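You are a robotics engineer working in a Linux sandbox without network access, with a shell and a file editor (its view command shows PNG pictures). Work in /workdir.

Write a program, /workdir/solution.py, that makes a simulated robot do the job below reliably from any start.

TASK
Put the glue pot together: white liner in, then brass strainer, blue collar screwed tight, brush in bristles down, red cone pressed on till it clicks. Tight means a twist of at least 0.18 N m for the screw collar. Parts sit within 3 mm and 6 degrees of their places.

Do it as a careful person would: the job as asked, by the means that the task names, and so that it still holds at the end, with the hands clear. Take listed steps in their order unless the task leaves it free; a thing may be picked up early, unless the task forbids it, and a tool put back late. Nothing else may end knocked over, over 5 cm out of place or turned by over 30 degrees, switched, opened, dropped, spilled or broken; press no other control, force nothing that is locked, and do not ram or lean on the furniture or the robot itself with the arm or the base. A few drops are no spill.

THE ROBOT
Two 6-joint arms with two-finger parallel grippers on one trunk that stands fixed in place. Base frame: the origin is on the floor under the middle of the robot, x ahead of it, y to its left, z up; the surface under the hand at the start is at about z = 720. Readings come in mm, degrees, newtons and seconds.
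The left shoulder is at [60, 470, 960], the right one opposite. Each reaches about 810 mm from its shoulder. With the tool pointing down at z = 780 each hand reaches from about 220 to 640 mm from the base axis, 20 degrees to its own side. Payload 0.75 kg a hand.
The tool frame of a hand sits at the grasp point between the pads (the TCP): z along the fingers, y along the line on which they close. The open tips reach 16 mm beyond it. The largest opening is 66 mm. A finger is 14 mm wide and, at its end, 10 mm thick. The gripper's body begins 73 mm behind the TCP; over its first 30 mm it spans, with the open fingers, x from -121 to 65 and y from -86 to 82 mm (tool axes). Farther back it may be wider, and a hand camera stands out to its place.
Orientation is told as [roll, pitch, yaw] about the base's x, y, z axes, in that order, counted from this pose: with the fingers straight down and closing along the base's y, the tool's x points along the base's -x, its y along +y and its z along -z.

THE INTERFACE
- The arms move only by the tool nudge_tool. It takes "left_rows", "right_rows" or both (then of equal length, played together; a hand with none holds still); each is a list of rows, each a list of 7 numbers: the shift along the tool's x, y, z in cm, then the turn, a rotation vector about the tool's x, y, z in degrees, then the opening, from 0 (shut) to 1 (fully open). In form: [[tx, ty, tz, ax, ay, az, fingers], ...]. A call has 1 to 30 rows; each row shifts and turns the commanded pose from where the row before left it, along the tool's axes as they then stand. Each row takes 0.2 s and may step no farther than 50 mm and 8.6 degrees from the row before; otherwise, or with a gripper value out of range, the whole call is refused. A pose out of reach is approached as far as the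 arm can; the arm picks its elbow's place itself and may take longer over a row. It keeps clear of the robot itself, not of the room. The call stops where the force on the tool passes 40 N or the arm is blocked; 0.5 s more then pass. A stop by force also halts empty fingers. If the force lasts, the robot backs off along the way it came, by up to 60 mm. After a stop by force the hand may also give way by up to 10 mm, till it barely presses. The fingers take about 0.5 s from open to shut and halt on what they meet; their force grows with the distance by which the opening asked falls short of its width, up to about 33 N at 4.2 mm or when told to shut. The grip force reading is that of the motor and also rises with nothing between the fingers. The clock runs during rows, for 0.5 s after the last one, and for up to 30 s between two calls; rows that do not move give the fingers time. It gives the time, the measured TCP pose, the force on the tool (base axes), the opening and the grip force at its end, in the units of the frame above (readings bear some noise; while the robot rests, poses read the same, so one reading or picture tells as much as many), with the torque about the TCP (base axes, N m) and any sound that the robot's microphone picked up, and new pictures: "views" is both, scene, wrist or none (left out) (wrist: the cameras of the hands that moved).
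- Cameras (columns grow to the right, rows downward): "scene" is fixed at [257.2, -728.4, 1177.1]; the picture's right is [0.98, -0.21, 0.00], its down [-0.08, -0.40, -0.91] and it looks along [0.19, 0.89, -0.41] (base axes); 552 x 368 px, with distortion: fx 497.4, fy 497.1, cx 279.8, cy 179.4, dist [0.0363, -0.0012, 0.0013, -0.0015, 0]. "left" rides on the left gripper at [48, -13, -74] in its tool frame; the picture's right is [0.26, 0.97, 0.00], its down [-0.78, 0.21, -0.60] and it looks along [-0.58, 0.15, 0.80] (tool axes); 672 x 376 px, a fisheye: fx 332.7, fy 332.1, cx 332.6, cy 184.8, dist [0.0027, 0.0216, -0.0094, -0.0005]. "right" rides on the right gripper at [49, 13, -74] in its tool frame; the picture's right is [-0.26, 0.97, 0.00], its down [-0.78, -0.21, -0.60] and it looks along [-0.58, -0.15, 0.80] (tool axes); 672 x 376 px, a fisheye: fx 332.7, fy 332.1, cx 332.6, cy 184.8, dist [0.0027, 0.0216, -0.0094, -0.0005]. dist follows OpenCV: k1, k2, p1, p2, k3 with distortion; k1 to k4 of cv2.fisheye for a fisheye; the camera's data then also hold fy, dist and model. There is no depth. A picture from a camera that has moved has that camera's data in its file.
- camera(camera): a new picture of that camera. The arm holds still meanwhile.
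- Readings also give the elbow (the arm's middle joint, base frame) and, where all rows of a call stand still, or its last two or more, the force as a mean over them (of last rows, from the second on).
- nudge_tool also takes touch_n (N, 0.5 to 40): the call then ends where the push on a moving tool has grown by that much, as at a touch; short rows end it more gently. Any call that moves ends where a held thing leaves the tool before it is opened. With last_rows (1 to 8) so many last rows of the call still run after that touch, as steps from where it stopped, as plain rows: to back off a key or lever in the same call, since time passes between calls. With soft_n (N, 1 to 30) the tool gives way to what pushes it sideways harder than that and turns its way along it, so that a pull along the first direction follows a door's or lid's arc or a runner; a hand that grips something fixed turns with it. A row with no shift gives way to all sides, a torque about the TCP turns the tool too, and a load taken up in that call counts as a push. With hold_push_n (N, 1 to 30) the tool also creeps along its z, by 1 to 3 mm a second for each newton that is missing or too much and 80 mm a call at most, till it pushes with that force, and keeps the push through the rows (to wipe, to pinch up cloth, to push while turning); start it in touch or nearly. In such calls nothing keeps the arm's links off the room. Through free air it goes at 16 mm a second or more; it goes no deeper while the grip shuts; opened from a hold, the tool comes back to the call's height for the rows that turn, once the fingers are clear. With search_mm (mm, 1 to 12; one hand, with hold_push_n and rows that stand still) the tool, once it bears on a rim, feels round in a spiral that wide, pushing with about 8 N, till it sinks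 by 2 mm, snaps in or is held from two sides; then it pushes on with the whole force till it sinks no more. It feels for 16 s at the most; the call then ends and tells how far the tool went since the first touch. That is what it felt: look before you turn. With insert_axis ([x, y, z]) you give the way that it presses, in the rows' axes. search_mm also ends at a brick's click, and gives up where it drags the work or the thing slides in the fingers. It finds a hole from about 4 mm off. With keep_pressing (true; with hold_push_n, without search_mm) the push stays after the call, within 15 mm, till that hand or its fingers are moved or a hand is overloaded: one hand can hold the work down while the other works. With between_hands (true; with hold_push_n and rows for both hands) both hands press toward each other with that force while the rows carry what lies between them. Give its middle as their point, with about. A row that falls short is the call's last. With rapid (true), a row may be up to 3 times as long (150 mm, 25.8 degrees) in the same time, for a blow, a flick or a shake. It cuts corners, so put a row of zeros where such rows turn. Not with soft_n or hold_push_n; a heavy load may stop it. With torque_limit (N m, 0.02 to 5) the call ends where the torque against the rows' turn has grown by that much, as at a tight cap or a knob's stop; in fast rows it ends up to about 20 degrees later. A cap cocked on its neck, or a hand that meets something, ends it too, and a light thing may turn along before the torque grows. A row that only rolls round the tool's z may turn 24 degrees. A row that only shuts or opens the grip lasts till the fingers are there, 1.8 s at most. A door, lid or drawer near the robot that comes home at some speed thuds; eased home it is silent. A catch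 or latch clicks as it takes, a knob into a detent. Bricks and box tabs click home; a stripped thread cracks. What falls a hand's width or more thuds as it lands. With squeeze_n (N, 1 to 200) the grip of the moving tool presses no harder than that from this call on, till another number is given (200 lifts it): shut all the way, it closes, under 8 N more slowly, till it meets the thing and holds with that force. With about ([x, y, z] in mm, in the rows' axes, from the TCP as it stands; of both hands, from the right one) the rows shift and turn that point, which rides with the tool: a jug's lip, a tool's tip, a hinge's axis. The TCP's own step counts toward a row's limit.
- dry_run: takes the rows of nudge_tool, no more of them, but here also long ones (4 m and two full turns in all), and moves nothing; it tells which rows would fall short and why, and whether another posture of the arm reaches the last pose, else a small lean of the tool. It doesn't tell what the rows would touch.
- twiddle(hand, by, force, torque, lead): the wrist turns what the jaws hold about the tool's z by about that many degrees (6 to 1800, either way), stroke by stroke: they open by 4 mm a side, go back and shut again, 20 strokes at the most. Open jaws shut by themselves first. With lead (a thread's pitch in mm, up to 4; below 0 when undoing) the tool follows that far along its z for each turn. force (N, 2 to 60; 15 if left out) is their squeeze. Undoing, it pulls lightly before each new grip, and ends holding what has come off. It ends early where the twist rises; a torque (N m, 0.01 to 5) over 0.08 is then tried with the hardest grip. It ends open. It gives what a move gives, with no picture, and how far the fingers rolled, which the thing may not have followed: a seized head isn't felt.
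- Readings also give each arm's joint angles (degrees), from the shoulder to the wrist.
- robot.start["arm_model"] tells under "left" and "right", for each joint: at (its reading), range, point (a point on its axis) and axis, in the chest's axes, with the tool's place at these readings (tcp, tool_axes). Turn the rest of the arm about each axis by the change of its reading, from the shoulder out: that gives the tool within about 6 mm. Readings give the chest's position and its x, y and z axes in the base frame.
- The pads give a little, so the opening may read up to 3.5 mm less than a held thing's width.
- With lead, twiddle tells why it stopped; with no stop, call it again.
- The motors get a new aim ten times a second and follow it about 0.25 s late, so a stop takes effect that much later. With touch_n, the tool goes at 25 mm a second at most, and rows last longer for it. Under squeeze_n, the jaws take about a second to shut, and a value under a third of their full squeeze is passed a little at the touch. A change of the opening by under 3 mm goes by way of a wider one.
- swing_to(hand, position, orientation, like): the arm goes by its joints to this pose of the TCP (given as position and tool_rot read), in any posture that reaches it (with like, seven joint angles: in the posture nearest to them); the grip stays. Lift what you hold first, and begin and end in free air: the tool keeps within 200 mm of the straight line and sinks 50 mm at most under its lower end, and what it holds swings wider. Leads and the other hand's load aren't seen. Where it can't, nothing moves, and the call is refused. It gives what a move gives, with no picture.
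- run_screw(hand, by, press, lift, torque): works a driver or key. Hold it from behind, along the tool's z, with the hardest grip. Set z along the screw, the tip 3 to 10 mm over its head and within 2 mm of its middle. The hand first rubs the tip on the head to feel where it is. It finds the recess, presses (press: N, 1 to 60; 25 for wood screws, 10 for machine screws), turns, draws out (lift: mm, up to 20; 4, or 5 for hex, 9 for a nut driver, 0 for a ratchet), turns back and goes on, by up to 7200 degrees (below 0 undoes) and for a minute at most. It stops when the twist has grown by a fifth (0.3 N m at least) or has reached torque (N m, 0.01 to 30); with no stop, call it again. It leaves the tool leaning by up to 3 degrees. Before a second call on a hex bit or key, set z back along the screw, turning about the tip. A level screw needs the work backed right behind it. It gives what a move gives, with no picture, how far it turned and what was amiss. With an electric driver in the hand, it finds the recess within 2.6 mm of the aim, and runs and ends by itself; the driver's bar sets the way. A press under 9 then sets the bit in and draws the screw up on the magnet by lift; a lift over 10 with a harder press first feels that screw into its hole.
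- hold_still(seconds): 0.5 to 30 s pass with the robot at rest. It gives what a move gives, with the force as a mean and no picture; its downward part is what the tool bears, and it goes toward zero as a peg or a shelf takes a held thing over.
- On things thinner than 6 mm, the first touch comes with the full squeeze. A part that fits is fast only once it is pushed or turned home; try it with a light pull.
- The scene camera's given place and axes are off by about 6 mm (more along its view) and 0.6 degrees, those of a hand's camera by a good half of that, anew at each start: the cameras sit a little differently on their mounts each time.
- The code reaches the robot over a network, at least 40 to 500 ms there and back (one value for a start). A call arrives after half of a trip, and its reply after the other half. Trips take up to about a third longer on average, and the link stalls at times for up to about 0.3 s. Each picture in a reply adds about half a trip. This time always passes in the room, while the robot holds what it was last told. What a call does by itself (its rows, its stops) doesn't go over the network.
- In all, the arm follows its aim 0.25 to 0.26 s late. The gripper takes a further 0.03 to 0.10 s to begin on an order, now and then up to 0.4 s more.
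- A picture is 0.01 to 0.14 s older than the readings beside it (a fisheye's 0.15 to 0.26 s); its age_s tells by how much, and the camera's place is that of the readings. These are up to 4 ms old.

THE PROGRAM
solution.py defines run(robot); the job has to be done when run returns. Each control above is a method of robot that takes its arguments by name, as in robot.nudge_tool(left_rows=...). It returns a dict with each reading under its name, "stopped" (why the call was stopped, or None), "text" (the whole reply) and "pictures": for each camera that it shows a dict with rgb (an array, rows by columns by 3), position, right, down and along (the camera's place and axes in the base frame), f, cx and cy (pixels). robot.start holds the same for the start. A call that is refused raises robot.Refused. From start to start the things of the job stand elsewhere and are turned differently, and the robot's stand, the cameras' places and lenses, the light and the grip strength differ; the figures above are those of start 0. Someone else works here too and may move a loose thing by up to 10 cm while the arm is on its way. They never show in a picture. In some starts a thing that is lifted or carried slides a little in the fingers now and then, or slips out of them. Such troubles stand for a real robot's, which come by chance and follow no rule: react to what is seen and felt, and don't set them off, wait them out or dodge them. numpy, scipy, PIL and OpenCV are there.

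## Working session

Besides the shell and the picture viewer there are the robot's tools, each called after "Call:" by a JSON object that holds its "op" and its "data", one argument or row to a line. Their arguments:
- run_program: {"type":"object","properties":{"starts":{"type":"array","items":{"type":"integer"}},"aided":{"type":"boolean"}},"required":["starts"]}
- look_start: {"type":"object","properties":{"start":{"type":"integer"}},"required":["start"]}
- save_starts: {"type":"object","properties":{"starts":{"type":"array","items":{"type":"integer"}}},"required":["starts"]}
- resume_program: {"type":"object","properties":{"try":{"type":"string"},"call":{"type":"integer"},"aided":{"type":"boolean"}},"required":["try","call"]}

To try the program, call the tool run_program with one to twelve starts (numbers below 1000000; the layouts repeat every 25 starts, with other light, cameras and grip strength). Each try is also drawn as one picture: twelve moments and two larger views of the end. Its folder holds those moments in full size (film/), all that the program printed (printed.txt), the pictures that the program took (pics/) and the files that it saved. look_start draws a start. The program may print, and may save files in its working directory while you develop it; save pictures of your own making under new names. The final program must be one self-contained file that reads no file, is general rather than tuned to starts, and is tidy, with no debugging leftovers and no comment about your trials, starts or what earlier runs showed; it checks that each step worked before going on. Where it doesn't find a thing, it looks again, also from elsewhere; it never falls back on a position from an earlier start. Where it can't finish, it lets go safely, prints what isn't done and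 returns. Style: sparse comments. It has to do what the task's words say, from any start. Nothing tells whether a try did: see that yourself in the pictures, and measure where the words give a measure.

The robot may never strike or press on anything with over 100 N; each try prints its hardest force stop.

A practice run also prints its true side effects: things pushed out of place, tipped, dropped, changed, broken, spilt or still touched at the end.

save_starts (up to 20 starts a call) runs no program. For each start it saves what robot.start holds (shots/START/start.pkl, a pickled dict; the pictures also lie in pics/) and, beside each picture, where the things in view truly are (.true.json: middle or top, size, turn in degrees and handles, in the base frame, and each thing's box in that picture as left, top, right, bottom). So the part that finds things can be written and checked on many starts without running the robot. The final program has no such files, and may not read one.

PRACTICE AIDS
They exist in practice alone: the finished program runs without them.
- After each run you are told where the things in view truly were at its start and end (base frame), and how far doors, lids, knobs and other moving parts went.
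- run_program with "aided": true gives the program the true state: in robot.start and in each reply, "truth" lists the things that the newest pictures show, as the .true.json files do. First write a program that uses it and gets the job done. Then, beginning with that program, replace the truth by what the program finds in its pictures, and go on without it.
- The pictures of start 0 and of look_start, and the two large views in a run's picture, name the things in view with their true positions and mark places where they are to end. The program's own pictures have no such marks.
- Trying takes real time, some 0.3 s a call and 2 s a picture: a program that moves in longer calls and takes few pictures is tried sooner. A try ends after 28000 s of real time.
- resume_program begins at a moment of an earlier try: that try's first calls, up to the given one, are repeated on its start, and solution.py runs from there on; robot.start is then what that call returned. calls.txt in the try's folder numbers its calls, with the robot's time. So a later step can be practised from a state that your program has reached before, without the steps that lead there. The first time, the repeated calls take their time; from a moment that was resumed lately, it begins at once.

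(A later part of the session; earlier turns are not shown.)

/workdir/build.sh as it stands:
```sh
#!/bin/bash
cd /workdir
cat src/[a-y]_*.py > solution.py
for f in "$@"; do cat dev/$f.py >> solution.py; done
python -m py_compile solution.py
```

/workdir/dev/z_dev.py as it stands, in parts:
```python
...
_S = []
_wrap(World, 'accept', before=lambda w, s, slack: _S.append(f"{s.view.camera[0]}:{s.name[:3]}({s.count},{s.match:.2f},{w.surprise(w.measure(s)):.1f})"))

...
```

```bash
cd /workdir; cat src/c_arm.py src/d_world.py
```

```text
class Arm:
    """One arm's readings and its command, which has to lead the joints by their friction."""
    SLACK = np.array([0.12, 0.0, 0.45, 0.13, 0.22, 0.15])
    STILL = np.array([0.02, 0.05, 0.05, 0.08, 0.06, 0.3])

    def __init__(self, hand, start):
        self.hand = hand
        self.chain = Chain(start["arm_model"][hand], np.array(start["chest position"]))
        self.side = np.sign(self.chain.shoulder[1])
        self.read(start)
        self.grip = 1.0
        self.resume()

    def read(self, reply):
        self.position = np.array(reply[self.hand + "_position"], float)
        self.frame = tool_frame(reply[self.hand + "_tool_rot"])
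        self.twist = float(reply[self.hand + "_wrist_torque"][2])
        self.opening = float(reply[self.hand + "_opening"])
        rough = np.array(reply[self.hand + "_joint angles"], float)[Chain.USED]
        self.q = self.chain.inverse(self.position, self.frame, rough)[0]

    def lead(self, q, sense):
        lead = self.SLACK * sense
        lead[1] = 0.68 * abs(self.chain.weight_moments(q)[1]) * (sense[1] - 1)
        return lead

    def resume(self):
        """After a stop the command lies where the arm is, with no lead on any joint."""
        self.aim, self.sense = self.q, np.eye(6)[1]

    def follow(self, path):
        """Rows that bring the joints along the path. A lag that the lead leaves is kept, unless something blocks."""
        rows, last, rest = [], self.q, self.aim - self.q - self.lead(self.q, self.sense)
        if np.linalg.norm(self.chain.forward(last)[2][:3] @ rest) > 12:
            rest = 0 * rest
        for q in path:
            moving = np.abs(q - last) > self.STILL
            sense = np.where(moving, np.sign(q - last), self.sense)
            if not rows and (sense != self.sense).any():
                rows += self.rows_to(last + self.lead(last, sense) + rest)
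            self.sense, last = sense, np.where(moving, q, last)
            if moving.any():
                rows += self.rows_to(last + self.lead(last, sense) + rest)
        return rows

    def rows_to(self, aim):
        position, frame, _ = self.chain.forward(self.aim)
        end, turn, _ = self.chain.forward(aim)
        count = 1 + int(max(np.linalg.norm(end - position) / 40, np.linalg.norm(rotvec(frame.T @ turn)) / 7.5))
        rows = []
        for q in np.linspace(self.aim, aim, count + 1)[1:]:
            end, turn, _ = self.chain.forward(q)
            rows.append([*map(float, np.r_[(end - position) @ frame / 10, rotvec(frame.T @ turn)]), self.grip])
            position, frame = end, turn
        self.aim = aim
        return rows

    def rest(self, count):
        return [[0.0] * 6 + [self.grip]] * count


class Node:
    """A pose that is reckoned from that of its carrier."""

    def __init__(self, block, carrier, base, frame):
        self.block, self.carrier, self.base, self.frame = block, carrier, base, frame


class World:
    """A Kalman filter for the errors of arms and cameras and for the poses of the things."""
    ARM_SPREAD = [1.5] * 6 + [0.01, 0.7, 0.7, 2, 2, 0.01]
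    WANDER = np.array([0.6] * 3 + [0.15] * 3)
    NAMES = ["table", "scene camera", "left camera", "right camera", *SHAPES]
    SIZE = 36 + 6 * len(NAMES)

    def __init__(self, arms, start):
        self.arms, self.nodes, self.seen, self.round = arms, {}, {}, 0
        self.blocks = {hand: slice(18 * k, 18 * k + 18) for k, hand in enumerate(HANDS)}
        self.errors, self.spread = np.zeros(36), np.zeros((self.SIZE, self.SIZE))
        self.chart = None
        self.put("table", None, TABLE * UP, np.eye(3), [0.01, 0.01, 3, 0.05, 0.05, 0.01])
        view = View("scene", start["pictures"]["scene"])
        self.put("scene camera", None, view.eye, view.axes, [7] * 3 + [0.7] * 3)
        for hand, arm in arms.items():
            self.spread[self.blocks[hand], self.blocks[hand]] = np.diag(np.r_[self.ARM_SPREAD, self.WANDER] ** 2)
            view = View(hand, start["pictures"][hand])
            self.put(hand + " camera", hand, (view.eye - arm.position) @ arm.frame, arm.frame.T @ view.axes,
                     [4] * 3 + [0.4] * 3)

    def put(self, name, carrier, base, frame, sigmas):
        first = 36 + 6 * self.NAMES.index(name)
        block = slice(first, first + 6)
        self.nodes[name] = Node(block, carrier, np.array(base, float), frame)
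        self.spread[block], self.spread[:, block] = 0, 0
        self.loosen(name, sigmas)

    def loosen(self, name, sigmas):
        block = self.nodes[name].block
        self.spread[block, block] += np.diag(np.square(sigmas))

    def hand_over(self, name, carrier, sigmas):
        (base, frame, _), (origin, axes, _) = self.pose(name), self.pose(carrier)
        self.put(name, carrier, (base - origin) @ axes, axes.T @ frame, sigmas)

    def set_down(self, name, base, frame, doubt):
        """Notes that the thing rests on the table about here."""
        shape, axis = SHAPES[name], frame[:, 2]
        place, lies = (base + axis * shape.height / 2) * [1, 1, 0], abs(axis[2]) < 0.7
        frame = shape.lying(bearing(axis)) if lies else np.eye(3) if axis[2] > 0 else DOWN
        self.put(name, "table", shape.resting(place, frame), frame,
                 [doubt, doubt] + ([1, 2, 2, 20] if lies else [0.1] * 4))

    def forget(self, name):
        self.nodes.pop(name, None)
        self.seen.pop(name, None)

    def carrier(self, name):
        return self.nodes[name].carrier if name in self.nodes else None

    def things(self):
        return [name for name in SHAPES if name in self.nodes]

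    def carried_by(self, carrier):
        return [name for name in self.things() if self.carrier(name) == carrier]

    def pose(self, name):
        """Position and axes, and how the filter's state shifts and turns them."""
        effect = np.zeros((6, self.SIZE))
        if name is None:
            return np.zeros(3), np.eye(3), effect
        if name in HANDS:
            arm, (offset, flex, wander) = self.arms[name], self.errors[self.blocks[name]].reshape(3, 6)
            moments = arm.chain.weight_moments(arm.q)
            position, frame, jacobian = arm.chain.forward(arm.q + offset + flex * moments)
            effect[:, self.blocks[name]] = np.hstack([jacobian, jacobian * moments, np.eye(6)])
            return position + wander[:3], rot(wander[3:]) @ frame, effect
        node = self.nodes[name]
        origin, axes, effect = self.pose(node.carrier)
        effect = carried(axes @ node.base) @ effect
        effect[:, node.block] += turned(axes)
        return origin + axes @ node.base, axes @ node.frame, effect

    def relative(self, name, to):
        """Like pose, but as seen from another node and in its axes."""
        (base, frame, effect), (origin, axes, own) = self.pose(name), self.pose(to)
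        return (base - origin) @ axes, axes.T @ frame, turned(axes.T) @ (effect - carried(base - origin) @ own)

    def doubt(self, name, to):
        effect = self.relative(name, to)[2]
        return effect @ self.spread @ effect.T

    def offsets(self, hand):
        return self.errors[self.blocks[hand]][:6]

    def joints_for(self, hand, position, frame, near=None):
        """The joint readings at which the tool truly has this pose."""
        chain, (offset, flex, wander) = self.arms[hand].chain, self.errors[self.blocks[hand]].reshape(3, 6)
        near = chain.posture(position, frame) if near is None else near + offset
        q, miss = chain.inverse(position - wander[:3], rot(-wander[3:]) @ frame, near)
        if miss > 1:
            raise Trouble(f"the {hand} hand cannot reach that far")
        return q - offset - flex * chain.weight_moments(q - offset)

    def moved(self, hand, distance):
        block, keep = slice(self.blocks[hand].stop - 6, self.blocks[hand].stop), np.exp(-distance / 200 - 0.04 * min(distance, 1))
        self.errors[block] *= keep
        self.spread[block] *= keep
        self.spread[:, block] *= keep
        self.spread[block, block] += np.diag((1 - keep ** 2) * self.WANDER ** 2)
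        for name in self.carried_by(hand):
            self.loosen(name, np.sqrt(min(distance, 100) / 100) * np.array([0.3, 0.1, 0.3, 0.3, 0.6, 0.3]))

    def fuse(self, observe):
        total = np.zeros(self.SIZE)
        for _ in range(3):
            miss, effect, noise = observe()
            gain = np.linalg.solve(effect @ self.spread @ effect.T + noise, effect @ self.spread).T
            step = gain @ (miss + effect @ total) - total
            total += step
            self.errors += step[:36]
            for node in self.nodes.values():
                node.base, node.frame = node.base + step[node.block][:3], rot(step[node.block][3:]) @ node.frame
        keep = np.eye(self.SIZE) - gain @ effect
        self.spread = keep @ self.spread @ keep.T + gain @ noise @ gain.T

    def surprise(self, observe):
        miss, effect, noise = observe()
        return np.sqrt(miss @ np.linalg.solve(effect @ self.spread @ effect.T + noise, miss))

    def measure(self, sighting):
        """The sighting as a measurement of the thing's pose from the camera."""
        view, axes = sighting.view, turned(sighting.view.axes)
        base, axis = (sighting.base - view.eye) @ view.axes, sighting.frame[:, 2] @ view.axes
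        noise = np.linalg.inv(axes.T @ sighting.information @ axes + 1e-4 * np.eye(6))
        rest = noise @ axes.T @ sighting.gradient
        noise = noise * 0.05 * (2 + sighting.count / 12) / sighting.match ** 2
        noise[:3, :3] += np.outer(base, base) * 0.003 ** 2 + np.eye(3) * (0.1 ** 2 + 0.0006 ** 2 * base @ base)
        noise[3:, 3:] += np.eye(3) * 0.2 ** 2

        def observe():
            at, frame, effect = self.relative(sighting.name, view.camera + " camera")
            return np.r_[base - at, rotvec(turn_onto(frame[:, 2], axis))] + rest, effect, noise
        return observe

    def see_fingers(self, hand, views, openings):
        """Finds the camera's place on its hand from pictures of the empty fingers."""
        camera = self.nodes[hand + " camera"]
        for view in views:
            view.eye, view.axes = camera.base, camera.frame
        tips = (FINGER_TIP - camera.base - camera_shift(views, openings)) @ camera.frame

        def observe():
            at, _, effect = self.relative(hand, hand + " camera")
            lever = FINGER_TIP @ self.nodes[hand + " camera"].frame
            return tips - at - lever, (carried(lever) @ effect)[:3], np.diag([0.3, 0.4, 0.8]) ** 2
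        self.fuse(observe)

    def aim_view(self, view):
        view.eye, view.axes, _ = self.pose(view.camera + " camera")
        view.hands = [(FINGERS if hand == view.camera else FINGERS + BODY, *self.pose(hand)[:2], arm.opening)
                      for hand, arm in self.arms.items()]

    def sighting(self, view, name, base, frame):
        others = [(SHAPES[thing], *self.pose(thing)[:2]) for thing in self.things() if thing != name]
        return Sighting(view, name, base, frame, [o for o in others if may_hide(o[1], base, view.eye)])

    def track(self, view, name, slack=None):
        """Fits the thing near its expected pose; slack widens the search, in its carrier's axes."""
        base, frame, _ = self.pose(name)
        sighting, axes = self.sighting(view, name, base, frame), turned(view.axes)
        spread = axes @ self.doubt(name, view.camera + " camera") @ axes.T + np.diag([0.4] * 3 + [0.5] * 3) ** 2
        if slack is not None:
            axes = turned(self.pose(self.nodes[name].carrier)[1])
            spread = spread + axes @ np.diag(np.square(slack)) @ axes.T
        ray = unit(base - view.eye)
        across = np.linalg.svd(ray[None])[2][1:]
        reach = 3 * np.sqrt(np.linalg.eigvalsh(across @ spread[:3, :3] @ across.T)[-1])
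        if reach / np.linalg.norm(base - view.eye) * view.focal[0] > 6:
            sighting.slide(across, reach)
        return sighting.fit(4 * spread)

    def search(self, view, name, fallen):
        """Looks for the thing anywhere on the table: standing, or also lying and upside down."""
        shape, height, level, found = SHAPES[name], self.pose("table")[0][2], np.eye(3)[:2], []

        def places(upright):
            return candidates(view, name, height, upright, self.chart)

        for place in places(True):
            for frame in (np.eye(3), DOWN)[:1 + fallen]:
                sighting = self.sighting(view, name, shape.resting(place, frame), frame).slide(level, 16)
                found.append(sighting.fit(np.diag([10, 10, 10, 3, 3, 1.0]) ** 2))
        for place in places(False) if fallen else ():
            guesses = [self.sighting(view, name, shape.resting(place, frame), frame).slide(level, 0.4 * shape.height + 5)
                       for frame in map(shape.lying, range(0, 360, 15))]
            for sighting in sorted(guesses, key=lambda s: -s.promise)[:4]:
                found.append(sighting.fit(np.diag([10, 10, 5, 5, 5, 10.0]) ** 2, (8, 6, 4, 3, 2, 2)))
        return max((s for s in found if s.sure()), key=lambda s: s.match, default=None)

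    def accept(self, sighting, *slacks):
        """Takes the sighting in. If it is clear but surprising, the thing has moved: by one slack after the other."""
        observe = self.measure(sighting)
        for slack in slacks:
            if self.surprise(observe) > 4.2 and sighting.sure():
                self.loosen(sighting.name, slack)
        if self.surprise(observe) > (6 if sighting.sure() else 4.2):
            return False
        self.fuse(observe)
        self.seen[sighting.name] = self.round
        return True

    def notice(self, view, name, wanted, fallen):
        self.aim_view(view)
        carrier, propped = self.carrier(name), [5, 5, 8, 6, 6, 0]
        sighting = self.track(view, name) if carrier else None
        if carrier in (*HANDS, "pot"):
            slack = [2, 2, 8, 3, 3, 0] if carrier == "pot" else [5, 2, 6, 3, 8, 3]
            if not sighting.sure() and (wanted or carrier == view.camera):
                sighting = max(sighting, self.track(view, name, slack), key=lambda s: s.match)
            return sighting.fair() and self.accept(sighting, slack)
        if carrier:
            stands = abs(sighting.frame[2, 2]) > 0.7
            if sighting.fair() and self.accept(sighting, [40, 40, 0, 0, 0, 0] if stands else [20, 20, 1, 1, 1, 15], propped):
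                return True
            if not wanted and sighting.count < 40:
                return False
        sighting = self.search(view, name, wanted and fallen)
        if not sighting:
            return False
        if not carrier or self.surprise(self.measure(sighting)) > 4.2:
            self.set_down(name, sighting.base, sighting.frame, 80)
        return self.accept(sighting, propped)

    def absorb(self, views, wanted=(), fallen=False):
        self.round += 1
        for name in self.carried_by("table"):
            self.loosen(name, [0.1, 0.1, 0, 0, 0, 0])
        for view in views:
            for name in sorted(SHAPES, key=lambda name: self.carrier(name) not in HANDS):
                self.notice(view, name, name in wanted, fallen)

    def shows(self, name):
        return self.seen.get(name) == self.round
```

```bash
cd /workdir; cat src/e_rig.py src/f_plan.py
```

```text
def leaning(heading, tilt):
    """Tool axes with the fingers down, leant by tilt towards the heading."""
    return rot([0, 0, heading]) @ rot([0, -tilt, 0]) @ DOWN


def eased(count):
    return (1 - np.cos(np.pi * np.arange(1, count + 1) / count)) / 2


class Rig:
    """Moves the hands by their true poses and keeps the world up to date."""
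    REACH = 592

    def __init__(self, robot):
        self.robot = robot
        self.arms = {hand: Arm(hand, robot.start) for hand in HANDS}
        self.world = World(self.arms, robot.start)
        self.latched = False

    def read(self, reply):
        for hand, arm in self.arms.items():
            position, frame = arm.position, arm.frame
            arm.read(reply)
            self.world.moved(hand, np.linalg.norm(np.r_[arm.position - position, 3 * rotvec(frame.T @ arm.frame)]))
        for word in re.findall(r"\w+", " ".join(re.findall(r"heard:(.*)", reply["text"]))):
            self.latched = word in ("snap", "click") or (self.latched and word != "pop")

    def pictures(self, *cameras):
        hands = [hand for hand in HANDS if hand in cameras]
        views = "wrist" if "scene" not in cameras else "both" if hands else "scene"
        reply = self.robot.nudge_tool(views=views, **{hand + "_rows": self.arms[hand].rest(1) for hand in hands or HANDS})
        self.read(reply)
        return [View(camera, reply["pictures"][camera]) for camera in cameras]

    def look(self, *cameras, wanted=()):
        views = self.pictures(*cameras)
        self.world.absorb(views, wanted)
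        return views

    def play(self, hand, rows, **options):
        """Plays the rows, and returns why they were cut short, if they were."""
        for first in range(0, len(rows), 30):
            reply = self.robot.nudge_tool(**{hand + "_rows": rows[first:first + 30]}, **options)
            self.read(reply)
            if reply["stopped"] or "out of reach" in reply["text"]:
                self.arms[hand].resume()
                return reply["stopped"] or "out of reach"
        return None

    def follow(self, hand, path, **options):
        arm = self.arms[hand]
        stop = self.play(hand, arm.follow(path) + arm.rest(1), **options)
        if stop:
            raise Trouble(stop)

    def grip(self, hand, opening, **options):
        arm = self.arms[hand]
        arm.grip = float(np.clip(opening / 66, 0, 1))
        self.play(hand, arm.rest(2), **options)

    def line(self, hand, start, end, pace, q):
        """Joint angles along the straight way between two poses."""
        shift, turn = end[0] - start[0], rotvec(end[1] @ start[1].T)
        path = []
        for share in eased(1 + int(1.5 * np.linalg.norm(np.r_[shift, 5 * turn]) / pace)):
            frame = rot(share * turn) @ start[1]
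            q = self.world.joints_for(hand, self.within_reach(hand, start[0] + share * shift, frame), frame, q)
            path.append(q)
        return path

    def within_reach(self, hand, position, frame):
        chain = self.arms[hand].chain
        out = position + frame @ chain.wrist - chain.shoulder
        excess = np.hypot(*out[:2]) - np.sqrt(max((self.REACH + 8) ** 2 - out[2] ** 2, 0))
        return position - max(excess, 0) * unit(out * [1, 1, 0])

    def shift(self, hand, position, frame, pace=8, **options):
        path = self.line(hand, self.world.pose(hand)[:2], (position, frame), pace, self.arms[hand].q)
        self.follow(hand, path, **options)

    def rise(self, hand, height):
        position, frame, _ = self.world.pose(hand)
        self.shift(hand, position + height * UP, frame, 12)

    def hop(self, hand, position, frame):
        """Comes down on the pose from above, each joint from the same side every time, so that its play is taken up."""
        world, q = self.world, self.arms[hand].q
        end = world.joints_for(hand, position, frame, q)
        descent = end - world.joints_for(hand, self.within_reach(hand, position + 18 * UP, frame), frame, end)
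        top = end - np.where(descent < -0.1, -1, 1) * np.maximum(np.abs(descent), 0.45)
        count = 3 + int(np.abs(top - q).max() / 3)
        self.follow(hand, [*(q + eased(count)[:, None] * (top - q)), *(top + eased(4)[:, None] * (end - top))])

    def press(self, hand, force, way, **options):
        """Pushes straight down, for long enough to go this far."""
        arm, down = self.arms[hand], [float(v) for v in -self.world.pose(hand)[1][2]]
        self.play(hand, arm.rest(min(30, 6 + int(way / 3))), hold_push_n=force, insert_axis=down, **options)
        arm.resume()

    def roll(self, hand, turn, pace, **options):
        """Turns the tool about its own axis, and returns why that was cut short, if it was."""
        arm, count = self.arms[hand], int(np.ceil(abs(turn) / pace))
        stop = self.play(hand, [[0, 0, 0, 0, 0, float(turn / count), arm.grip]] * count, **options)
        arm.resume()
        return stop

    def outline(self, hand):
        """Points on the hand and on what it holds, in the tool frame."""
        points = hand_points(max(self.arms[hand].opening, 66 * self.arms[hand].grip))
        for name in self.world.carried_by(hand):
            node = self.world.nodes[name]
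            points = np.vstack([points, SHAPES[name].hull @ node.frame.T + node.base])
        return points

    def obstacles(self, spared=()):
        world = self.world
        return [(SHAPES[name], *world.pose(name)[:2]) for name in world.things()
                if name not in spared and world.carrier(name) not in HANDS]

    @staticmethod
    def clearance(points, obstacles, gap=60.0):
        for shape, base, frame in obstacles:
            near = points[np.abs(points - base).max(1) < 180]
            if len(near):
                gap = min(gap, shape.distance((near - base) @ frame).min())
        return gap

    def headroom(self, points):
        """The gap to the table and to the machine, which grows taller towards its back."""
        height, chart = points[:, 2] - self.world.pose("table")[0][2], self.world.chart
        margin = chart.margin(points, machine=True) if chart else np.zeros(len(points))
        return min(4 * height.min() + 2, np.maximum(margin, height - 120 - np.clip(-60 - margin, 0, 60)).min())

    def withdraw(self, hand):
        """Lifts the hand till it is free to move sideways and to shut its fingers."""
        position, frame, _ = self.world.pose(hand)
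        points = np.vstack([self.outline(hand), hand_points(0)]) @ frame.T + position
        obstacles = self.obstacles()
        height = next((h for h in range(0, 140, 5) if self.clearance(points + h * UP, obstacles) > 10), 140)
        if height:
            self.rise(hand, height + 5)

    def travel(self, hand, position, frame):
        """Goes up, across and down to the pose, no higher than it takes to stay clear of everything."""
        world, arm = self.world, self.arms[hand]
        start, points, obstacles = world.pose(hand)[:2], self.outline(hand), self.obstacles()
        origin, axes = world.pose(other(hand))[:2]
        neighbour = cKDTree(self.outline(other(hand)) @ axes.T + origin)

        def gap(q):
            at, axes, _ = arm.chain.forward(q + world.offsets(hand))
            placed = points @ axes.T + at
            return min(self.clearance(placed, obstacles), self.headroom(placed),
                       neighbour.query(placed[::5], distance_upper_bound=100)[0].min() - 15)

        best, margin = None, -np.inf
        for level in min(start[0][2], position[2]) + np.arange(0, 260, 20):
            above, beyond = ((np.r_[p[:2], max(p[2], level)], f) for p, f in (start, (position, frame)))
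            rise = self.line(hand, start, above, 25, arm.q) if level > start[0][2] else [arm.q]
            top = world.joints_for(hand, self.within_reach(hand, *beyond), frame)
            sink = self.line(hand, beyond, (position, frame), 25, top) if level > position[2] else []
            count = 2 + int(np.abs((top - rise[-1]) * [1, 1, 1, 0.6, 0.6, 0.3]).max() / 2.5)
            across = list(rise[-1] + eased(count)[:, None] * (top - rise[-1]))
            least = min(map(gap, across[::2] + [top]))
            if least > margin:
                best, margin = rise + across + sink, least
            if margin > 22:
                break
        if margin < 5:
            raise Trouble(f"there is no free way for the {hand} hand")
        self.follow(hand, best)

    def strain(self, hand, position, frame, rise):
        """How awkward a pose is that has to be left straight upwards; infinite if it is impossible."""
        chain = self.arms[hand].chain
        stretch = max(chain.stretch(position + height * UP, frame) for height in (0, rise))
        if stretch > self.REACH:
            return np.inf
        low, high = (chain.posture(position + height * UP, frame) for height in (0, rise))
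        room = min(np.min([q - chain.limits[:, 0], chain.limits[:, 1] - q]) for q in (low, high))
        bend = min(abs(low[4]), abs(high[4]))
        if room < 6 or bend < 14 or low[4] * high[4] < 0 or np.abs(low - high).max() > 50:
            return np.inf
        return 0.25 * max(stretch - 550, 0) + 0.5 * max(28 - bend, 0) + 0.08 * abs(low[3]) + 0.03 * abs(low[5])


Part = namedtuple("Part", "hold width mouth seat")
# The height at which a part is held, its width there, and its foot's height over the pot's as it enters and sits.
PARTS = {
    "pot": Part(hold=55, width=52, mouth=0, seat=0),
    "liner": Part(hold=63, width=50.8, mouth=77, seat=16.8),
    "strainer": Part(hold=64, width=49.6, mouth=87.2, seat=26.2),
    "collar": Part(hold=18, width=59.2, mouth=95.6, seat=69.5),
    "brush": Part(hold=97, width=15.8, mouth=109.1, seat=30.6),
    "cone": Part(hold=17, width=42, mouth=144.1, seat=100.0),
}
THREAD, SHOULDER = 6.0, 29.7
GRIP = np.array([3.0, 0.0, 6.0])
TILTS = [*range(-150, 0, 15), *range(0, 60, 5), *range(60, 160, 10)]


def grasp(name, tilt):
    """Foot and axis of a part in the frame of a tool that holds it at this angle to its axis."""
    axis = -np.array([np.sin(tilt * RAD), 0, np.cos(tilt * RAD)])
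    hold = PARTS[name].hold if abs(tilt) <= 110 else min(PARTS[name].hold, SHAPES[name].height - 24)
    return GRIP - hold * axis, axis


def wide_open(name):
    return min(66, PARTS[name].width + 20)


def holding_pose(held, base, axis, near):
    """The tool pose closest to near that brings a held part's foot to base and its axis along axis."""
    axes = turn_onto(near @ held[1], axis) @ near
    return base - axes @ held[0], axes


class Planner:
    """Chooses hands, grasps and resting places. A cost is infinite where a thing cannot be done."""

    def __init__(self, rig):
        self.rig, self.world = rig, rig.world

    def handiest(self, name, hand, held, base, axis, rise=60, spared=()):
        """The cost and the tool axes of the best way to hold the part at this pose."""
        lies, side = abs(axis[2]) < 0.7, np.array([0.0, 1.0, 0.0])
        first = axes_along(axis, np.cross(UP, axis) if lies else side) @ axes_along(held[1], side).T
        frames = [rot(roll * axis) @ first for roll in range(0, 360, 180 if lies else 10)]
        options = [(self.rig.strain(hand, base - frame @ held[0], frame, rise) + angle(frame[:, 2], -UP) / 2, frame)
                   for frame in frames if frame[2, 2] < -0.47]
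        points, obstacles, best = hand_points(wide_open(name)), self.rig.obstacles([name, *spared]), (np.inf, None)
        for cost, frame in sorted(options, key=lambda option: option[0]):
            if cost >= best[0]:
                break
            placed = (points - held[0]) @ frame.T + base
            gap = min(self.rig.clearance(placed, obstacles), self.rig.headroom(placed))
            cost += 0.06 * max(28 - gap, 0) ** 2 if gap > 4 else np.inf
            if cost < best[0]:
                best = cost, frame
        return best

    def at_pot(self, name, hand, held):
        part, spared = PARTS[name], ["pot", *self.world.carried_by("pot")]
        return self.handiest(name, hand, held, self.world.pose("pot")[0] + part.seat * UP, UP,
                             part.mouth + 25 - part.seat, spared)

    def costs(self, name, pose=None, spared=()):
        """The cost of each hand and grasp, with the part at this pose or else in the pot."""
        def cost(hand, held):
            return self.handiest(name, hand, held, *pose, spared=spared) if pose else self.at_pot(name, hand, held)
        return np.array([[cost(hand, grasp(name, tilt))[0] + 5 * (tilt < 0) for tilt in TILTS] for hand in HANDS])

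    def free_places(self, name, count):
        """Roomy places well inside the table's edges, the ones between the arms first."""
        obstacles, chart, found = self.rig.obstacles([name]), self.world.chart, []
        places = chart.places[(chart.margin(chart.places) > 60) & (np.abs(chart.places[:, 1]) < 340)]
        room = [self.rig.clearance(place + [[0, 0, 5], [0, 0, 40]], obstacles, 70) - abs(place[1]) / 5 - place[0] / 6
                for place in places]
        for k in np.argsort(room)[::-1]:
            if len(found) < count and all(np.linalg.norm(places[k] - place) > 60 for place in found):
                found.append(places[k])
        return found

    def stopovers(self, name, frames):
        """Poses on the table where the part is clear of everything else."""
        shape, obstacles = SHAPES[name], self.rig.obstacles([name])
        poses = [(shape.resting(place, frame), frame) for place in self.free_places(name, 6) for frame in frames]
        return [(base, frame[:, 2]) for base, frame in poses
                if self.rig.clearance(shape.hull @ frame.T + base, obstacles) > 12]

    def detours(self, name):
        """Batches of stopovers, first standing and then lying, each with its grasps' costs and that of the rest."""
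        final = self.costs(name)
        for frames in ([np.eye(3)], [SHAPES[name].lying(heading) for heading in range(0, 360, 30)]):
            tables = [(pose, self.costs(name, pose)) for pose in self.stopovers(name, frames)]
            yield [(pose, costs, (costs + final).min()) for pose, costs in tables]

    def choose(self, name, costs, spared=()):
        """The hand, the part's pose in it and the tool axes for the cheapest grasp."""
        k, j = np.unravel_index(costs.argmin(), costs.shape)
        held, (base, frame, _) = grasp(name, TILTS[j]), self.world.pose(name)
        return HANDS[k], held, self.handiest(name, HANDS[k], held, base, frame[:, 2], spared=spared)[1]

    def pickup(self, name):
        base, frame, _ = self.world.pose(name)
        here = self.costs(name, (base, frame[:, 2]))
        if here.min() < np.inf:
            direct = here + self.costs(name)
            if direct.min() < np.inf:
                return self.choose(name, direct)
            for batch in self.detours(name):
                totals = [here + costs + rest for _, costs, rest in batch]
                if min(map(np.min, totals), default=np.inf) < np.inf:
                    return self.choose(name, min(totals, key=np.min))
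        raise Trouble(f"no hand can bring the {name} to the pot")

    def stopover(self, name, hand, held, onward=True):
        """Where and how to put a held part down: so that it can go on to the pot from there, or just anywhere."""
        for batch in self.detours(name):
            options = [(*self.handiest(name, hand, held, *pose), rest if onward else 0, pose) for pose, _, rest in batch]
            best = min(options, key=lambda option: option[0] + option[2], default=None)
            if best and best[0] + best[2] < np.inf:
                return best[3], best[1]
        raise Trouble(f"there is no place for the {name} on its way")

    def upright_hand(self, pot, slack=0):
        """The hand that can stand straight over a pot at this place, if any."""
        stretch, hand = min((self.rig.arms[hand].chain.stretch(pot + 128 * UP, DOWN), hand) for hand in HANDS)
        return hand if stretch < self.rig.REACH + slack else None

    def pot_place(self):
        """The nearest place with room to spare for a hand straight over it, to which the pot can be slid."""
        pot, obstacles = self.world.pose("pot")[0], self.rig.obstacles(["pot", *self.world.carried_by("pot")])
        for distance in range(10, 200, 5):
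            ways = [rot([0, 0, heading])[:, 0] for heading in range(0, 360, 10)]
            options = [(min(self.rig.clearance(SHAPES["pot"].hull + pot + share * distance * way, obstacles)
                            for share in (0.3, 0.6, 1.1)), k)
                       for k, way in enumerate(ways) if self.upright_hand(pot + distance * way, -6)
                       and self.world.chart.margin(pot + distance * way) > 45]
            if options and max(options)[0] > 8:
                return pot + distance * ways[max(options)[1]]
        raise Trouble("there is no room for the pot within reach")
```

```bash
cd /workdir; cat src/g_job.py
```

```text
class Job:
    """The steps of the job. Each reads from the world's state what is to be done, so any can be tried again."""

    def __init__(self, robot):
        self.rig = Rig(robot)
        self.world, self.planner = self.rig.world, Planner(self.rig)
        self.start = {camera: View(camera, picture) for camera, picture in robot.start["pictures"].items()}
        self.turned, self.cocked = 0.0, False
        self.lost, self.tries = None, 0

    def survey(self):
        """Finds the things, the table, and each hand's camera against its fingers."""
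        rig, world, scene = self.rig, self.world, self.start["scene"]
        world.absorb([scene, *(self.start[hand] for hand in HANDS)])
        charted = [scene]
        for hand, arm in rig.arms.items():
            views, openings = [self.start[hand]], [arm.opening]
            for opening, (x, y, z), heading, tilt in ((53, (330, 300, 1050), 0, -35), (38, (370, 200, 990), -40, 0)):
                arm.grip = opening / 66
                rig.travel(hand, np.array([x, y * arm.side, z]), leaning(heading * arm.side, tilt))
                views += rig.pictures(hand)
                openings.append(arm.opening)
            world.see_fingers(hand, [copy(view) for view in views], openings)
            world.absorb(views[1:], SHAPES)
            arm.grip = 1.0
            self.stand_by(hand)
            charted += views[1:] + rig.look(hand, wanted=SHAPES)
        if "pot" not in world.nodes:
            self.find("pot")
        scene.eye, scene.axes, _ = world.pose("scene camera")
        world.chart = Chart(charted, rig.obstacles(), world.pose("table")[0][2])

    def stand_by(self, hand):
        """Takes the hand out of the way, with its camera on the pot."""
        side = self.rig.arms[hand].side
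        pot = self.world.pose("pot")[0] if "pot" in self.world.nodes else np.array([450, 0, TABLE])
        position = np.array([360, side * max(370, side * pot[1] + 300), 990])
        towards = pot + 50 * UP - position
        tilt = np.clip(np.arctan2(np.hypot(*towards[:2]) + 60, 60 - towards[2]) / RAD - 38, 0, 25)
        if np.linalg.norm(self.world.pose(hand)[0] - position) > 40:
            self.rig.travel(hand, position, leaning(bearing(towards), tilt))

    def spot(self, name, *cameras):
        """Looks for a thing on the table and then on the pot."""
        world, views = self.world, self.rig.pictures(*cameras)
        world.absorb(views, [name], fallen=name != "pot")
        if not world.shows(name) and name != "pot":
            world.put(name, "pot", PARTS[name].seat * UP, np.eye(3), [1.5, 1.5, 5, 2, 2, 0.1])
            for view in views:
                world.aim_view(view)
                sighting = world.track(view, name)
                if sighting.sure() and sighting.colour > 0.5:
                    world.accept(sighting)
            if not world.shows(name):
                world.forget(name)
        return world.shows(name)

    def find(self, name):
        """Looks for a thing from one place after another."""
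        rig = self.rig
        self.lost = None
        if self.spot(name, *HANDS, "scene"):
            return
        for (x, y, heading, tilt), hand in product(LOOKOUTS, HANDS):
            if not self.world.carried_by(hand):
                side = rig.arms[hand].side
                self.stand_by(other(hand))
                rig.travel(hand, np.array([x, y * side, 1000]), leaning(heading * side, tilt))
                if self.spot(name, hand, "scene"):
                    return
        raise GiveUp(f"the {name} is nowhere to be seen")

    def expect(self, name, place, *cameras):
        """Makes sure that a thing is still about where it was."""
        rig, world = self.rig, self.world
        rig.look(*cameras, wanted=[name])
        if not world.shows(name):
            rig.look(*HANDS, "scene", wanted=[name])
        if not world.shows(name):
            self.lost = name
            raise Trouble(f"the {name} does not show")
        if np.linalg.norm(world.pose(name)[0] - place) > 15:
            raise Trouble(f"the {name} has moved")

    def has_slipped(self, name):
        return self.rig.arms[self.world.carrier(name)].opening < 0.5 * PARTS[name].width

    def check_hold(self, name):
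        if self.has_slipped(name):
            raise Trouble(f"the {name} has slipped out")

    def recover(self):
        """Gets the hands free after a step has failed, and lets what has fallen come to rest."""
        rig, world = self.rig, self.world
        for hand, arm in rig.arms.items():
            for name in filter(self.has_slipped, world.carried_by(hand)):
                world.forget(name)
                arm.grip = 1.0
                rig.play(hand, arm.rest(25))
            rig.withdraw(hand)

    def miss(self, hand, pose, point):
        """How far a point of the tool is off its goal, across and in height, and how far the tool leans."""
        (position, frame), (at, axes, _) = pose, self.world.pose(hand)
        miss = position + frame @ point - at - axes @ point
        return np.array([np.hypot(*miss[:2]), abs(miss[2]), np.hypot(*rotvec(frame @ axes.T)[:2])])

    def settle(self, hand, goal, point, tolerance, look):
        """Corrects the hand until this point of the tool is over its goal, and about as high."""
        for attempt in range(8):
            allowed = (tolerance + 0.2 * attempt) * np.array([1, 3, 0.8])
            self.rig.hop(hand, *goal())
            miss = self.miss(hand, goal(), point)
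            if miss[1] > 10:
                raise Trouble(f"something is in the way of the {hand} hand")
            if (miss < allowed).all():
                look()
                if (self.miss(hand, goal(), point) < allowed + [0.3, 1, 0.2]).all():
                    return
        raise Trouble(f"the {hand} hand does not settle")

    def seize(self, name, hand, held, near):
        """Comes down on the thing from above and shuts the fingers on it."""
        rig, world = self.rig, self.world
        base = world.pose(name)[0]

        def goal(height):
            foot, axes, _ = world.pose(name)
            return holding_pose(held, foot + height * UP, axes[:, 2], near)

        def look():
            self.expect(name, base, hand)

        self.stand_by(other(hand))
        top = max((SHAPES[part].hull @ world.pose(part)[1][2]).max() + world.pose(part)[0][2]
                  for part in [name, *world.carried_by(name)])
        above = top + 18 - goal(0)[0][2] - near[2] @ GRIP
        rig.arms[hand].grip = wide_open(name) / 66
        position, axes = goal(above + 20)
        rig.travel(hand, rig.within_reach(hand, position - 70 * axes[:, 2] * [1, 1, 0], axes), axes)
        look()
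        self.settle(hand, lambda: goal(above), GRIP, 1.5, look)
        rig.shift(hand, *goal(0), touch_n=GENTLE)
        look()
        if max(self.miss(hand, goal(0), GRIP)[:2]) > 4:
            rig.shift(hand, *goal(0), touch_n=GENTLE)
        if max(self.miss(hand, goal(0), GRIP)[:2]) > 6:
            raise Trouble(f"the fingers do not get round the {name}")
        rig.grip(hand, 0)
        if not 0.6 * PARTS[name].width < rig.arms[hand].opening < PARTS[name].width + 9:
            rig.grip(hand, wide_open(name))
            raise Trouble(f"the fingers have missed the {name}")

    def pick(self, name, hand, held, near):
        self.seize(name, hand, held, near)
        self.world.hand_over(name, hand, [1.5, 1, 1.5, 1.5, 2, 1.5])
        self.rig.rise(hand, 25)
        self.rig.look(hand)

    def let_go(self, name, hand):
        self.rig.grip(hand, wide_open(name))
        self.rig.withdraw(hand)

    def put_down(self, name, hand, pose, near):
        rig, world = self.rig, self.world

        def goal(height):
            return holding_pose(self.held(name), pose[0] + height * UP, pose[1], near)

        rig.travel(hand, *goal(30))
        rig.look(hand)
        self.check_hold(name)
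        self.settle(hand, lambda: goal(5), self.held(name)[0], 3, lambda: None)
        rig.press(hand, 4, 8)
        self.check_hold(name)
        world.set_down(name, *world.pose(name)[:2], 4)
        self.let_go(name, hand)
        rig.look(hand, wanted=[name])

    def held(self, name):
        node = self.world.nodes[name]
        return node.base, node.frame[:, 2]

    def seating(self, name):
        """How far the part is above its seat and off the pot's axis, and how far it leans."""
        base, frame, _ = self.world.relative(name, "pot")
        middle = base + 0.6 * SHAPES[name].height * frame[:, 2]
        return base[2] - PARTS[name].seat, np.hypot(*middle[:2]), angle(frame[:, 2], UP)

    def sink(self, name, hand):
        """Lets the part down into the pot, and feels for the mouth if it stops on the rim."""
        rim, before = PARTS[name].mouth - PARTS[name].seat - 6, np.inf
        for force in (5, 6, 7, 7):
            height = self.seating(name)[0]
            if height < 12 or before - 2 < height < rim:
                return
            feel = {"search_mm": min(4 + self.tries, 8)} if height > rim and force > 5 else {}
            self.rig.press(hand, force, height, **feel)
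            before = height

    def insert(self, name, hand, near):
        rig, world, part = self.rig, self.world, PARTS[name]
        place = world.pose("pot")[0]

        def goal(height):
            base, frame, _ = world.pose("pot")
            return holding_pose(self.held(name), base + height * frame[:, 2], frame[:, 2], near)

        def look():
            self.check_hold(name)
            self.expect("pot", place, hand, other(hand))

        def settle(height, tolerance):
            self.settle(hand, lambda: goal(height), self.held(name)[0], tolerance, look)

        self.stand_by(other(hand))
        rig.travel(hand, *goal(part.mouth + 30))
        look()
        settle(part.mouth + 7, 2 if name == "cone" else 1.1)
        if name == "brush":
            rig.shift(hand, *goal(part.seat + 22), touch_n=GENTLE)
            settle(part.seat + 2.5, 0.7)
        elif name == "cone":
            rig.shift(hand, *goal(part.seat + 34), touch_n=GENTLE)
            settle(part.seat + 14, 0.9)
            rig.press(hand, 5, 16)
        else:
            self.sink(name, hand)
        look()
        height, offset, _ = self.seating(name)
        if height > max(0.45 * (part.mouth - part.seat), 12) or offset > 5:
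            rig.shift(hand, *goal(part.mouth + 15))
            world.loosen(name, [2] * 6)
            raise Trouble(f"the {name} does not go in")
        loose = {"collar": THREAD, "cone": 1.5}.get(name, 0)
        world.put(name, "pot", (part.seat + loose) * UP, np.eye(3),
                  [2, 2, 1, 0.3, 0.3, 0.1] if name == "brush" else [0.8, 0.8, 1.5, 0.7, 0.7, 0.1])
        self.let_go(name, hand)

    def deliver(self, name):
        hand = self.world.carrier(name)
        self.check_hold(name)
        cost, near = self.planner.at_pot(name, hand, self.held(name))
        if cost < np.inf:
            self.insert(name, hand, near)
        else:
            self.put_down(name, hand, *self.planner.stopover(name, hand, self.held(name)))

    def slide_pot(self):
        """Slides the pot to where a hand can stand straight over it."""
        rig, world, spared = self.rig, self.world, ["pot", *self.world.carried_by("pot")]
        name, base = "collar" if "collar" in spared else "pot", world.pose("pot")[0]
        way = self.planner.pot_place() - base
        costs = sum(self.planner.costs(name, (world.pose(name)[0] + shift, UP), spared) for shift in (0, way))
        if costs.min() == np.inf:
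            raise Trouble("no hand can slide the pot")
        hand, held, near = self.planner.choose(name, costs, spared)
        self.seize(name, hand, held, near)
        position, axes, _ = world.pose(hand)
        try:
            rig.shift(hand, position + way, axes, 4)
        finally:
            world.set_down("pot", base + world.pose(hand)[0] - position, np.eye(3), 4)
            self.let_go(name, hand)
        self.expect("pot", base + way, hand, other(hand))

    def hover(self, hand, point, height, frame, tolerance):
        """Brings this point of the tool onto the pot's axis, this high above the pot's foot."""
        place = self.world.pose("pot")[0]

        def goal(higher=0):
            return self.world.pose("pot")[0] + (height + higher) * UP - frame @ point, frame

        def look():
            self.expect("pot", place, hand, other(hand))

        self.stand_by(other(hand))
        self.rig.travel(hand, self.rig.within_reach(hand, *goal(15)), frame)
        self.settle(hand, goal, point, tolerance, look)
        return goal

    def stroke(self, hand):
        """Turns the collar by most of a turn while pressing the pot down. Returns the twist that it then bears."""
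        rig, world, arm = self.rig, self.world, self.rig.arms[hand]
        top = PARTS["collar"].seat + self.seating("collar")[0] + SHOULDER
        sense = -1 if self.cocked else 1
        heading = sense * 160 - arm.chain.posture(world.pose("pot")[0] + top * UP, DOWN)[5]
        arm.grip = 1.0
        goal = self.hover(hand, np.array([0, 0, 16]), top + 7, leaning(heading, 0), 1.0)
        rig.shift(hand, *goal(-28), touch_n=GENTLE)
        rig.grip(hand, 0)
        before, twists = arm.q[5], [0.0]
        try:
            if abs(arm.opening - PARTS["collar"].width) > 5:
                raise Trouble("the fingers have missed the collar")
            if self.cocked:
                rig.roll(hand, -min(self.turned + 40, 300), 8, hold_push_n=3)
            else:
                quick = np.clip(850 - self.turned, 0, 300)
                stop = quick and rig.roll(hand, quick, 10, hold_push_n=8, torque_limit=0.2)
                stop = stop or (quick < 300 and rig.roll(hand, 300 - quick, 4, hold_push_n=8, torque_limit=0.2))
                while stop and len(twists) < 16 and twists[-1] < 0.4:
                    rig.roll(hand, 1, 0.5, hold_push_n=8)
                    twists.append(arm.twist)
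        finally:
            self.turned = max(0.0, self.turned + before - arm.q[5])
            world.nodes["collar"].base[2] -= (before - arm.q[5]) / 180
            world.loosen("collar", [0.2, 0.2, 1, 0.5, 0.5, 0])
            world.loosen("pot", [1.5, 1.5, 0, 0, 0, 0])
            self.let_go("collar", hand)
        return max(twists[-1] - 0.1, np.mean(twists[-3:]))

    def tighten(self, hand):
        """Makes one stroke, and tells whether the collar is then down and tight. A cocked one is undone next."""
        resists = self.stroke(hand) > 0.27
        height, _, lean = self.inspect("collar")
        self.cocked = resists and (height > 2.5 or lean > 4)
        return resists and not self.cocked

    def push_home(self, name, force):
        """Presses on the part's top with the fingertips."""
        rig, world, shape = self.rig, self.world, SHAPES[name]
        pot, top = world.pose("pot")[0], PARTS[name].seat + self.seating(name)[0] + shape.height
        poses = [(hand, leaning(bearing(pot - arm.chain.shoulder), tilt))
                 for tilt in range(0, 50, 10) for hand, arm in rig.arms.items()]
        hand, frame = min(poses, key=lambda pose: rig.strain(pose[0], pot + (top + 20) * UP, pose[1], 20)
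                          + angle(pose[1][:, 2], -UP))
        rig.arms[hand].grip = (10 if name == "cone" else 2 * shape.radius - 12) / 66
        self.hover(hand, np.array([3 + 5 * (frame[2, 0] < -0.1), 0, 16]), top + 7, frame, 1.2)
        rig.press(hand, force, 30)
        world.loosen(name, [0.5, 0.5, 3, 1, 1, 0])
        rig.rise(hand, 30)

    def inspect(self, name):
        """Looks at a part on the pot, if need be with both hands out of the way."""
        rig, world = self.rig, self.world
        rig.look(*HANDS, wanted=["pot", name])
        if not world.shows(name):
            for hand in HANDS:
                self.stand_by(hand)
            rig.look(*HANDS, "scene", wanted=["pot", name])
        if not world.shows(name):
            self.lost = name
            raise Trouble(f"the {name} does not show on the pot")
        return self.seating(name)

    def seat(self, name):
        """Checks a part on the pot, and mends what is amiss. Tells whether nothing was."""
        height, offset, lean = self.inspect(name)
        sits = abs(height) < 2.2 and offset < min(1.7 + 0.3 * self.tries, 2.6) and lean < 4
        if sits and (name != "cone" or self.rig.latched):
            return True
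        self.tries += 1
        if name == "brush":
            spared = ["pot", *self.world.carried_by("pot")]
            self.pick(name, *self.planner.choose(name, self.planner.costs(name), spared))
        else:
            self.push_home(name, min(12 + 4 * self.tries, 28) if name == "cone" else 8)
        return False

    def advance(self, name):
        """Takes the next step with a part, and tells whether it now sits as it should."""
        world = self.world
        for thing in ("pot", name):
            if thing not in world.nodes or thing == self.lost:
                self.find(thing)
        carrier = world.carrier(name)
        hand = self.planner.upright_hand(world.pose("pot")[0], 7 if carrier == "pot" else 0)
        if carrier in HANDS:
            self.deliver(name)
        elif name == "collar" and not hand:
            self.slide_pot()
        elif carrier == "table":
            self.pick(name, *self.planner.pickup(name))
        else:
            return self.tighten(hand) if name == "collar" else self.seat(name)
        return False

    def fit(self, name):
        self.tries, self.rig.latched, failed = 0, False, False
        for _ in range(30):
            try:
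                if failed:
                    self.recover()
                failed = False
                if self.advance(name):
                    return
            except Trouble as trouble:
                print(f"With the {name}: {trouble}.")
                self.tries, failed = self.tries + 1, True
            if self.tries > 8:
                break
        raise GiveUp(f"the {name} does not get into its place")

    def leave(self, hand):
        """Puts down what the hand still holds, and takes it clear."""
        world, planner = self.world, self.planner
        self.recover()
        for name in world.carried_by(hand):
            self.put_down(name, hand, *planner.stopover(name, hand, self.held(name), onward=False))
        self.stand_by(hand)


GENTLE = 14
LOOKOUTS = [(360, 370, -70, 15), (370, 200, -40, 0), (330, 250, 0, -35), (380, 100, 40, 0), (330, 100, -90, -10)]
ORDER = ("liner", "strainer", "collar", "brush", "cone")


def run(robot):
    job, left = Job(robot), list(ORDER)
    try:
        job.survey()
        while left:
            job.fit(left[0])
            left.pop(0)
    except (GiveUp, Trouble, robot.Refused) as reason:
        print(f"Giving up: {reason}.")
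    for hand in sorted(HANDS, key=lambda hand: job.world.pose(hand)[0][2]):
        try:
            job.leave(hand)
        except (Trouble, robot.Refused) as reason:
            print(f"The {hand} hand is not clear: {reason}.")
    print("Not done: " + ", ".join(left) + "." if left else "The glue pot is put together.")
```

```bash
cd /workdir; sed -i 's/before=lambda w, s, slack: _S.append/before=lambda w, s, *slacks: _S.append/' dev/z_dev.py; cat dev/p0.py dev/show.sh dev/ed.py; ./build.sh z_dev && cp solution.py bak/sol_019.py; cp -r src bak/src_019; ls bak
```

```text
from lib import *
import time
class R:pass
def fake(s):
    r=R();r.start=start(s);j=Job(r);T=start_truth(s);w=j.world
    for n in SHAPES:
        if n in T:w.put(n,'table',[*T[n]['centre'][:2],0],np.eye(3),[1]*6)
    sw=T['gluer switch']['centre'] if 'gluer switch' in T else {15:(682,255),19:(682,305)}[s]
    C=Chart.__new__(Chart);cells=np.moveaxis(np.indices((150,260)),0,-1)*5+C.FIRST;x,y=cells[...,0],cells[...,1]
    bare=(x>sw[0]-325)&(x<sw[0]+90)&~((x>sw[0]-45)&(y>sw[1]-45))&(y>sw[1]-850)&(y<sw[1]+340);front=x<sw[0]-180
    C.margins=[5*(ndimage.distance_transform_edt(f)-ndimage.distance_transform_edt(~f)) for f in(bare,bare|front)]
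    C.places=np.dstack([cells,0*x+720.])[::3,::3].reshape(-1,3);w.chart=C
    return j
def tilt_of(held):return np.arctan2(-held[1][0],-held[1][2])/RAD
if __name__=='__main__':
  for s in (map(int,sys.argv[1:]) if sys.argv[1:] else range(25)):
    j=fake(s);P=j.planner;w=j.world
    t=time.time();out=[]
    for n in ORDER:
        pot=w.pose('pot')[0]
        if n=='collar' and not P.upright_hand(pot):
            try:
                pl=P.pot_place();sp=w.carried_by('pot');c=sum(P.costs('pot',(b,UP),sp) for b in (pot,pl))
                out.append(f'SLIDE {np.linalg.norm(pl-pot):.0f} {HANDS[c.argmin()//len(TILTS)][0]}{TILTS[c.argmin()%len(TILTS)]} c{c.min():.0f}');w.set_down('pot',pl,np.eye(3),1)
            except Trouble as e:out.append(str(e))
        try:
            h,held,near=P.pickup(n);c=P.at_pot(n,h,held)[0]
            out.append(f'{n[:3]} {h[0]}{tilt_of(held):.0f}'+(' RELAY '+str(P.stopover(n,h,held)[0][0]) if c==np.inf else f' c{c:.0f}'))
        except Trouble as e:out.append(n+' NONE')
        w.put(n,'pot',PARTS[n].seat*UP,np.eye(3),[1]*6)
    print(s,' | '.join(out),round(time.time()-t,1),flush=True)
#!/bin/bash
# show.sh run pattern count [full]
f=/workdir/runs/$1/debug.txt
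n=$(grep -n -m1 "$2" $f | cut -d: -f1)
if [ -z "$4" ]; then tail -n +$n $f | grep -v "^    see\|^        \|  STATE" | head -$3 | cut -c1-210 | sed 's/; the commanded pose is now the measured one//'
else tail -n +$n $f | grep -v "  STATE" | head -$3 | cut -c1-$4 | sed 's/; the commanded pose is now the measured one//'; fi
def sub(path,a,b):
    path='/workdir/src/'+path
    s=open(path).read(); assert s.count(a)==1,(path,a,s.count(a)); open(path,'w').write(s.replace(a,b))
def between(path,a,b,new):
    path='/workdir/src/'+path
    s=open(path).read(); assert s.count(a)==1,(path,a,s.count(a)); i=s.index(a); j=s.index(b,i+1) if b else len(s)
    open(path,'w').write(s[:i]+new+s[j:])
sol_019.py
src_019
src_a
```

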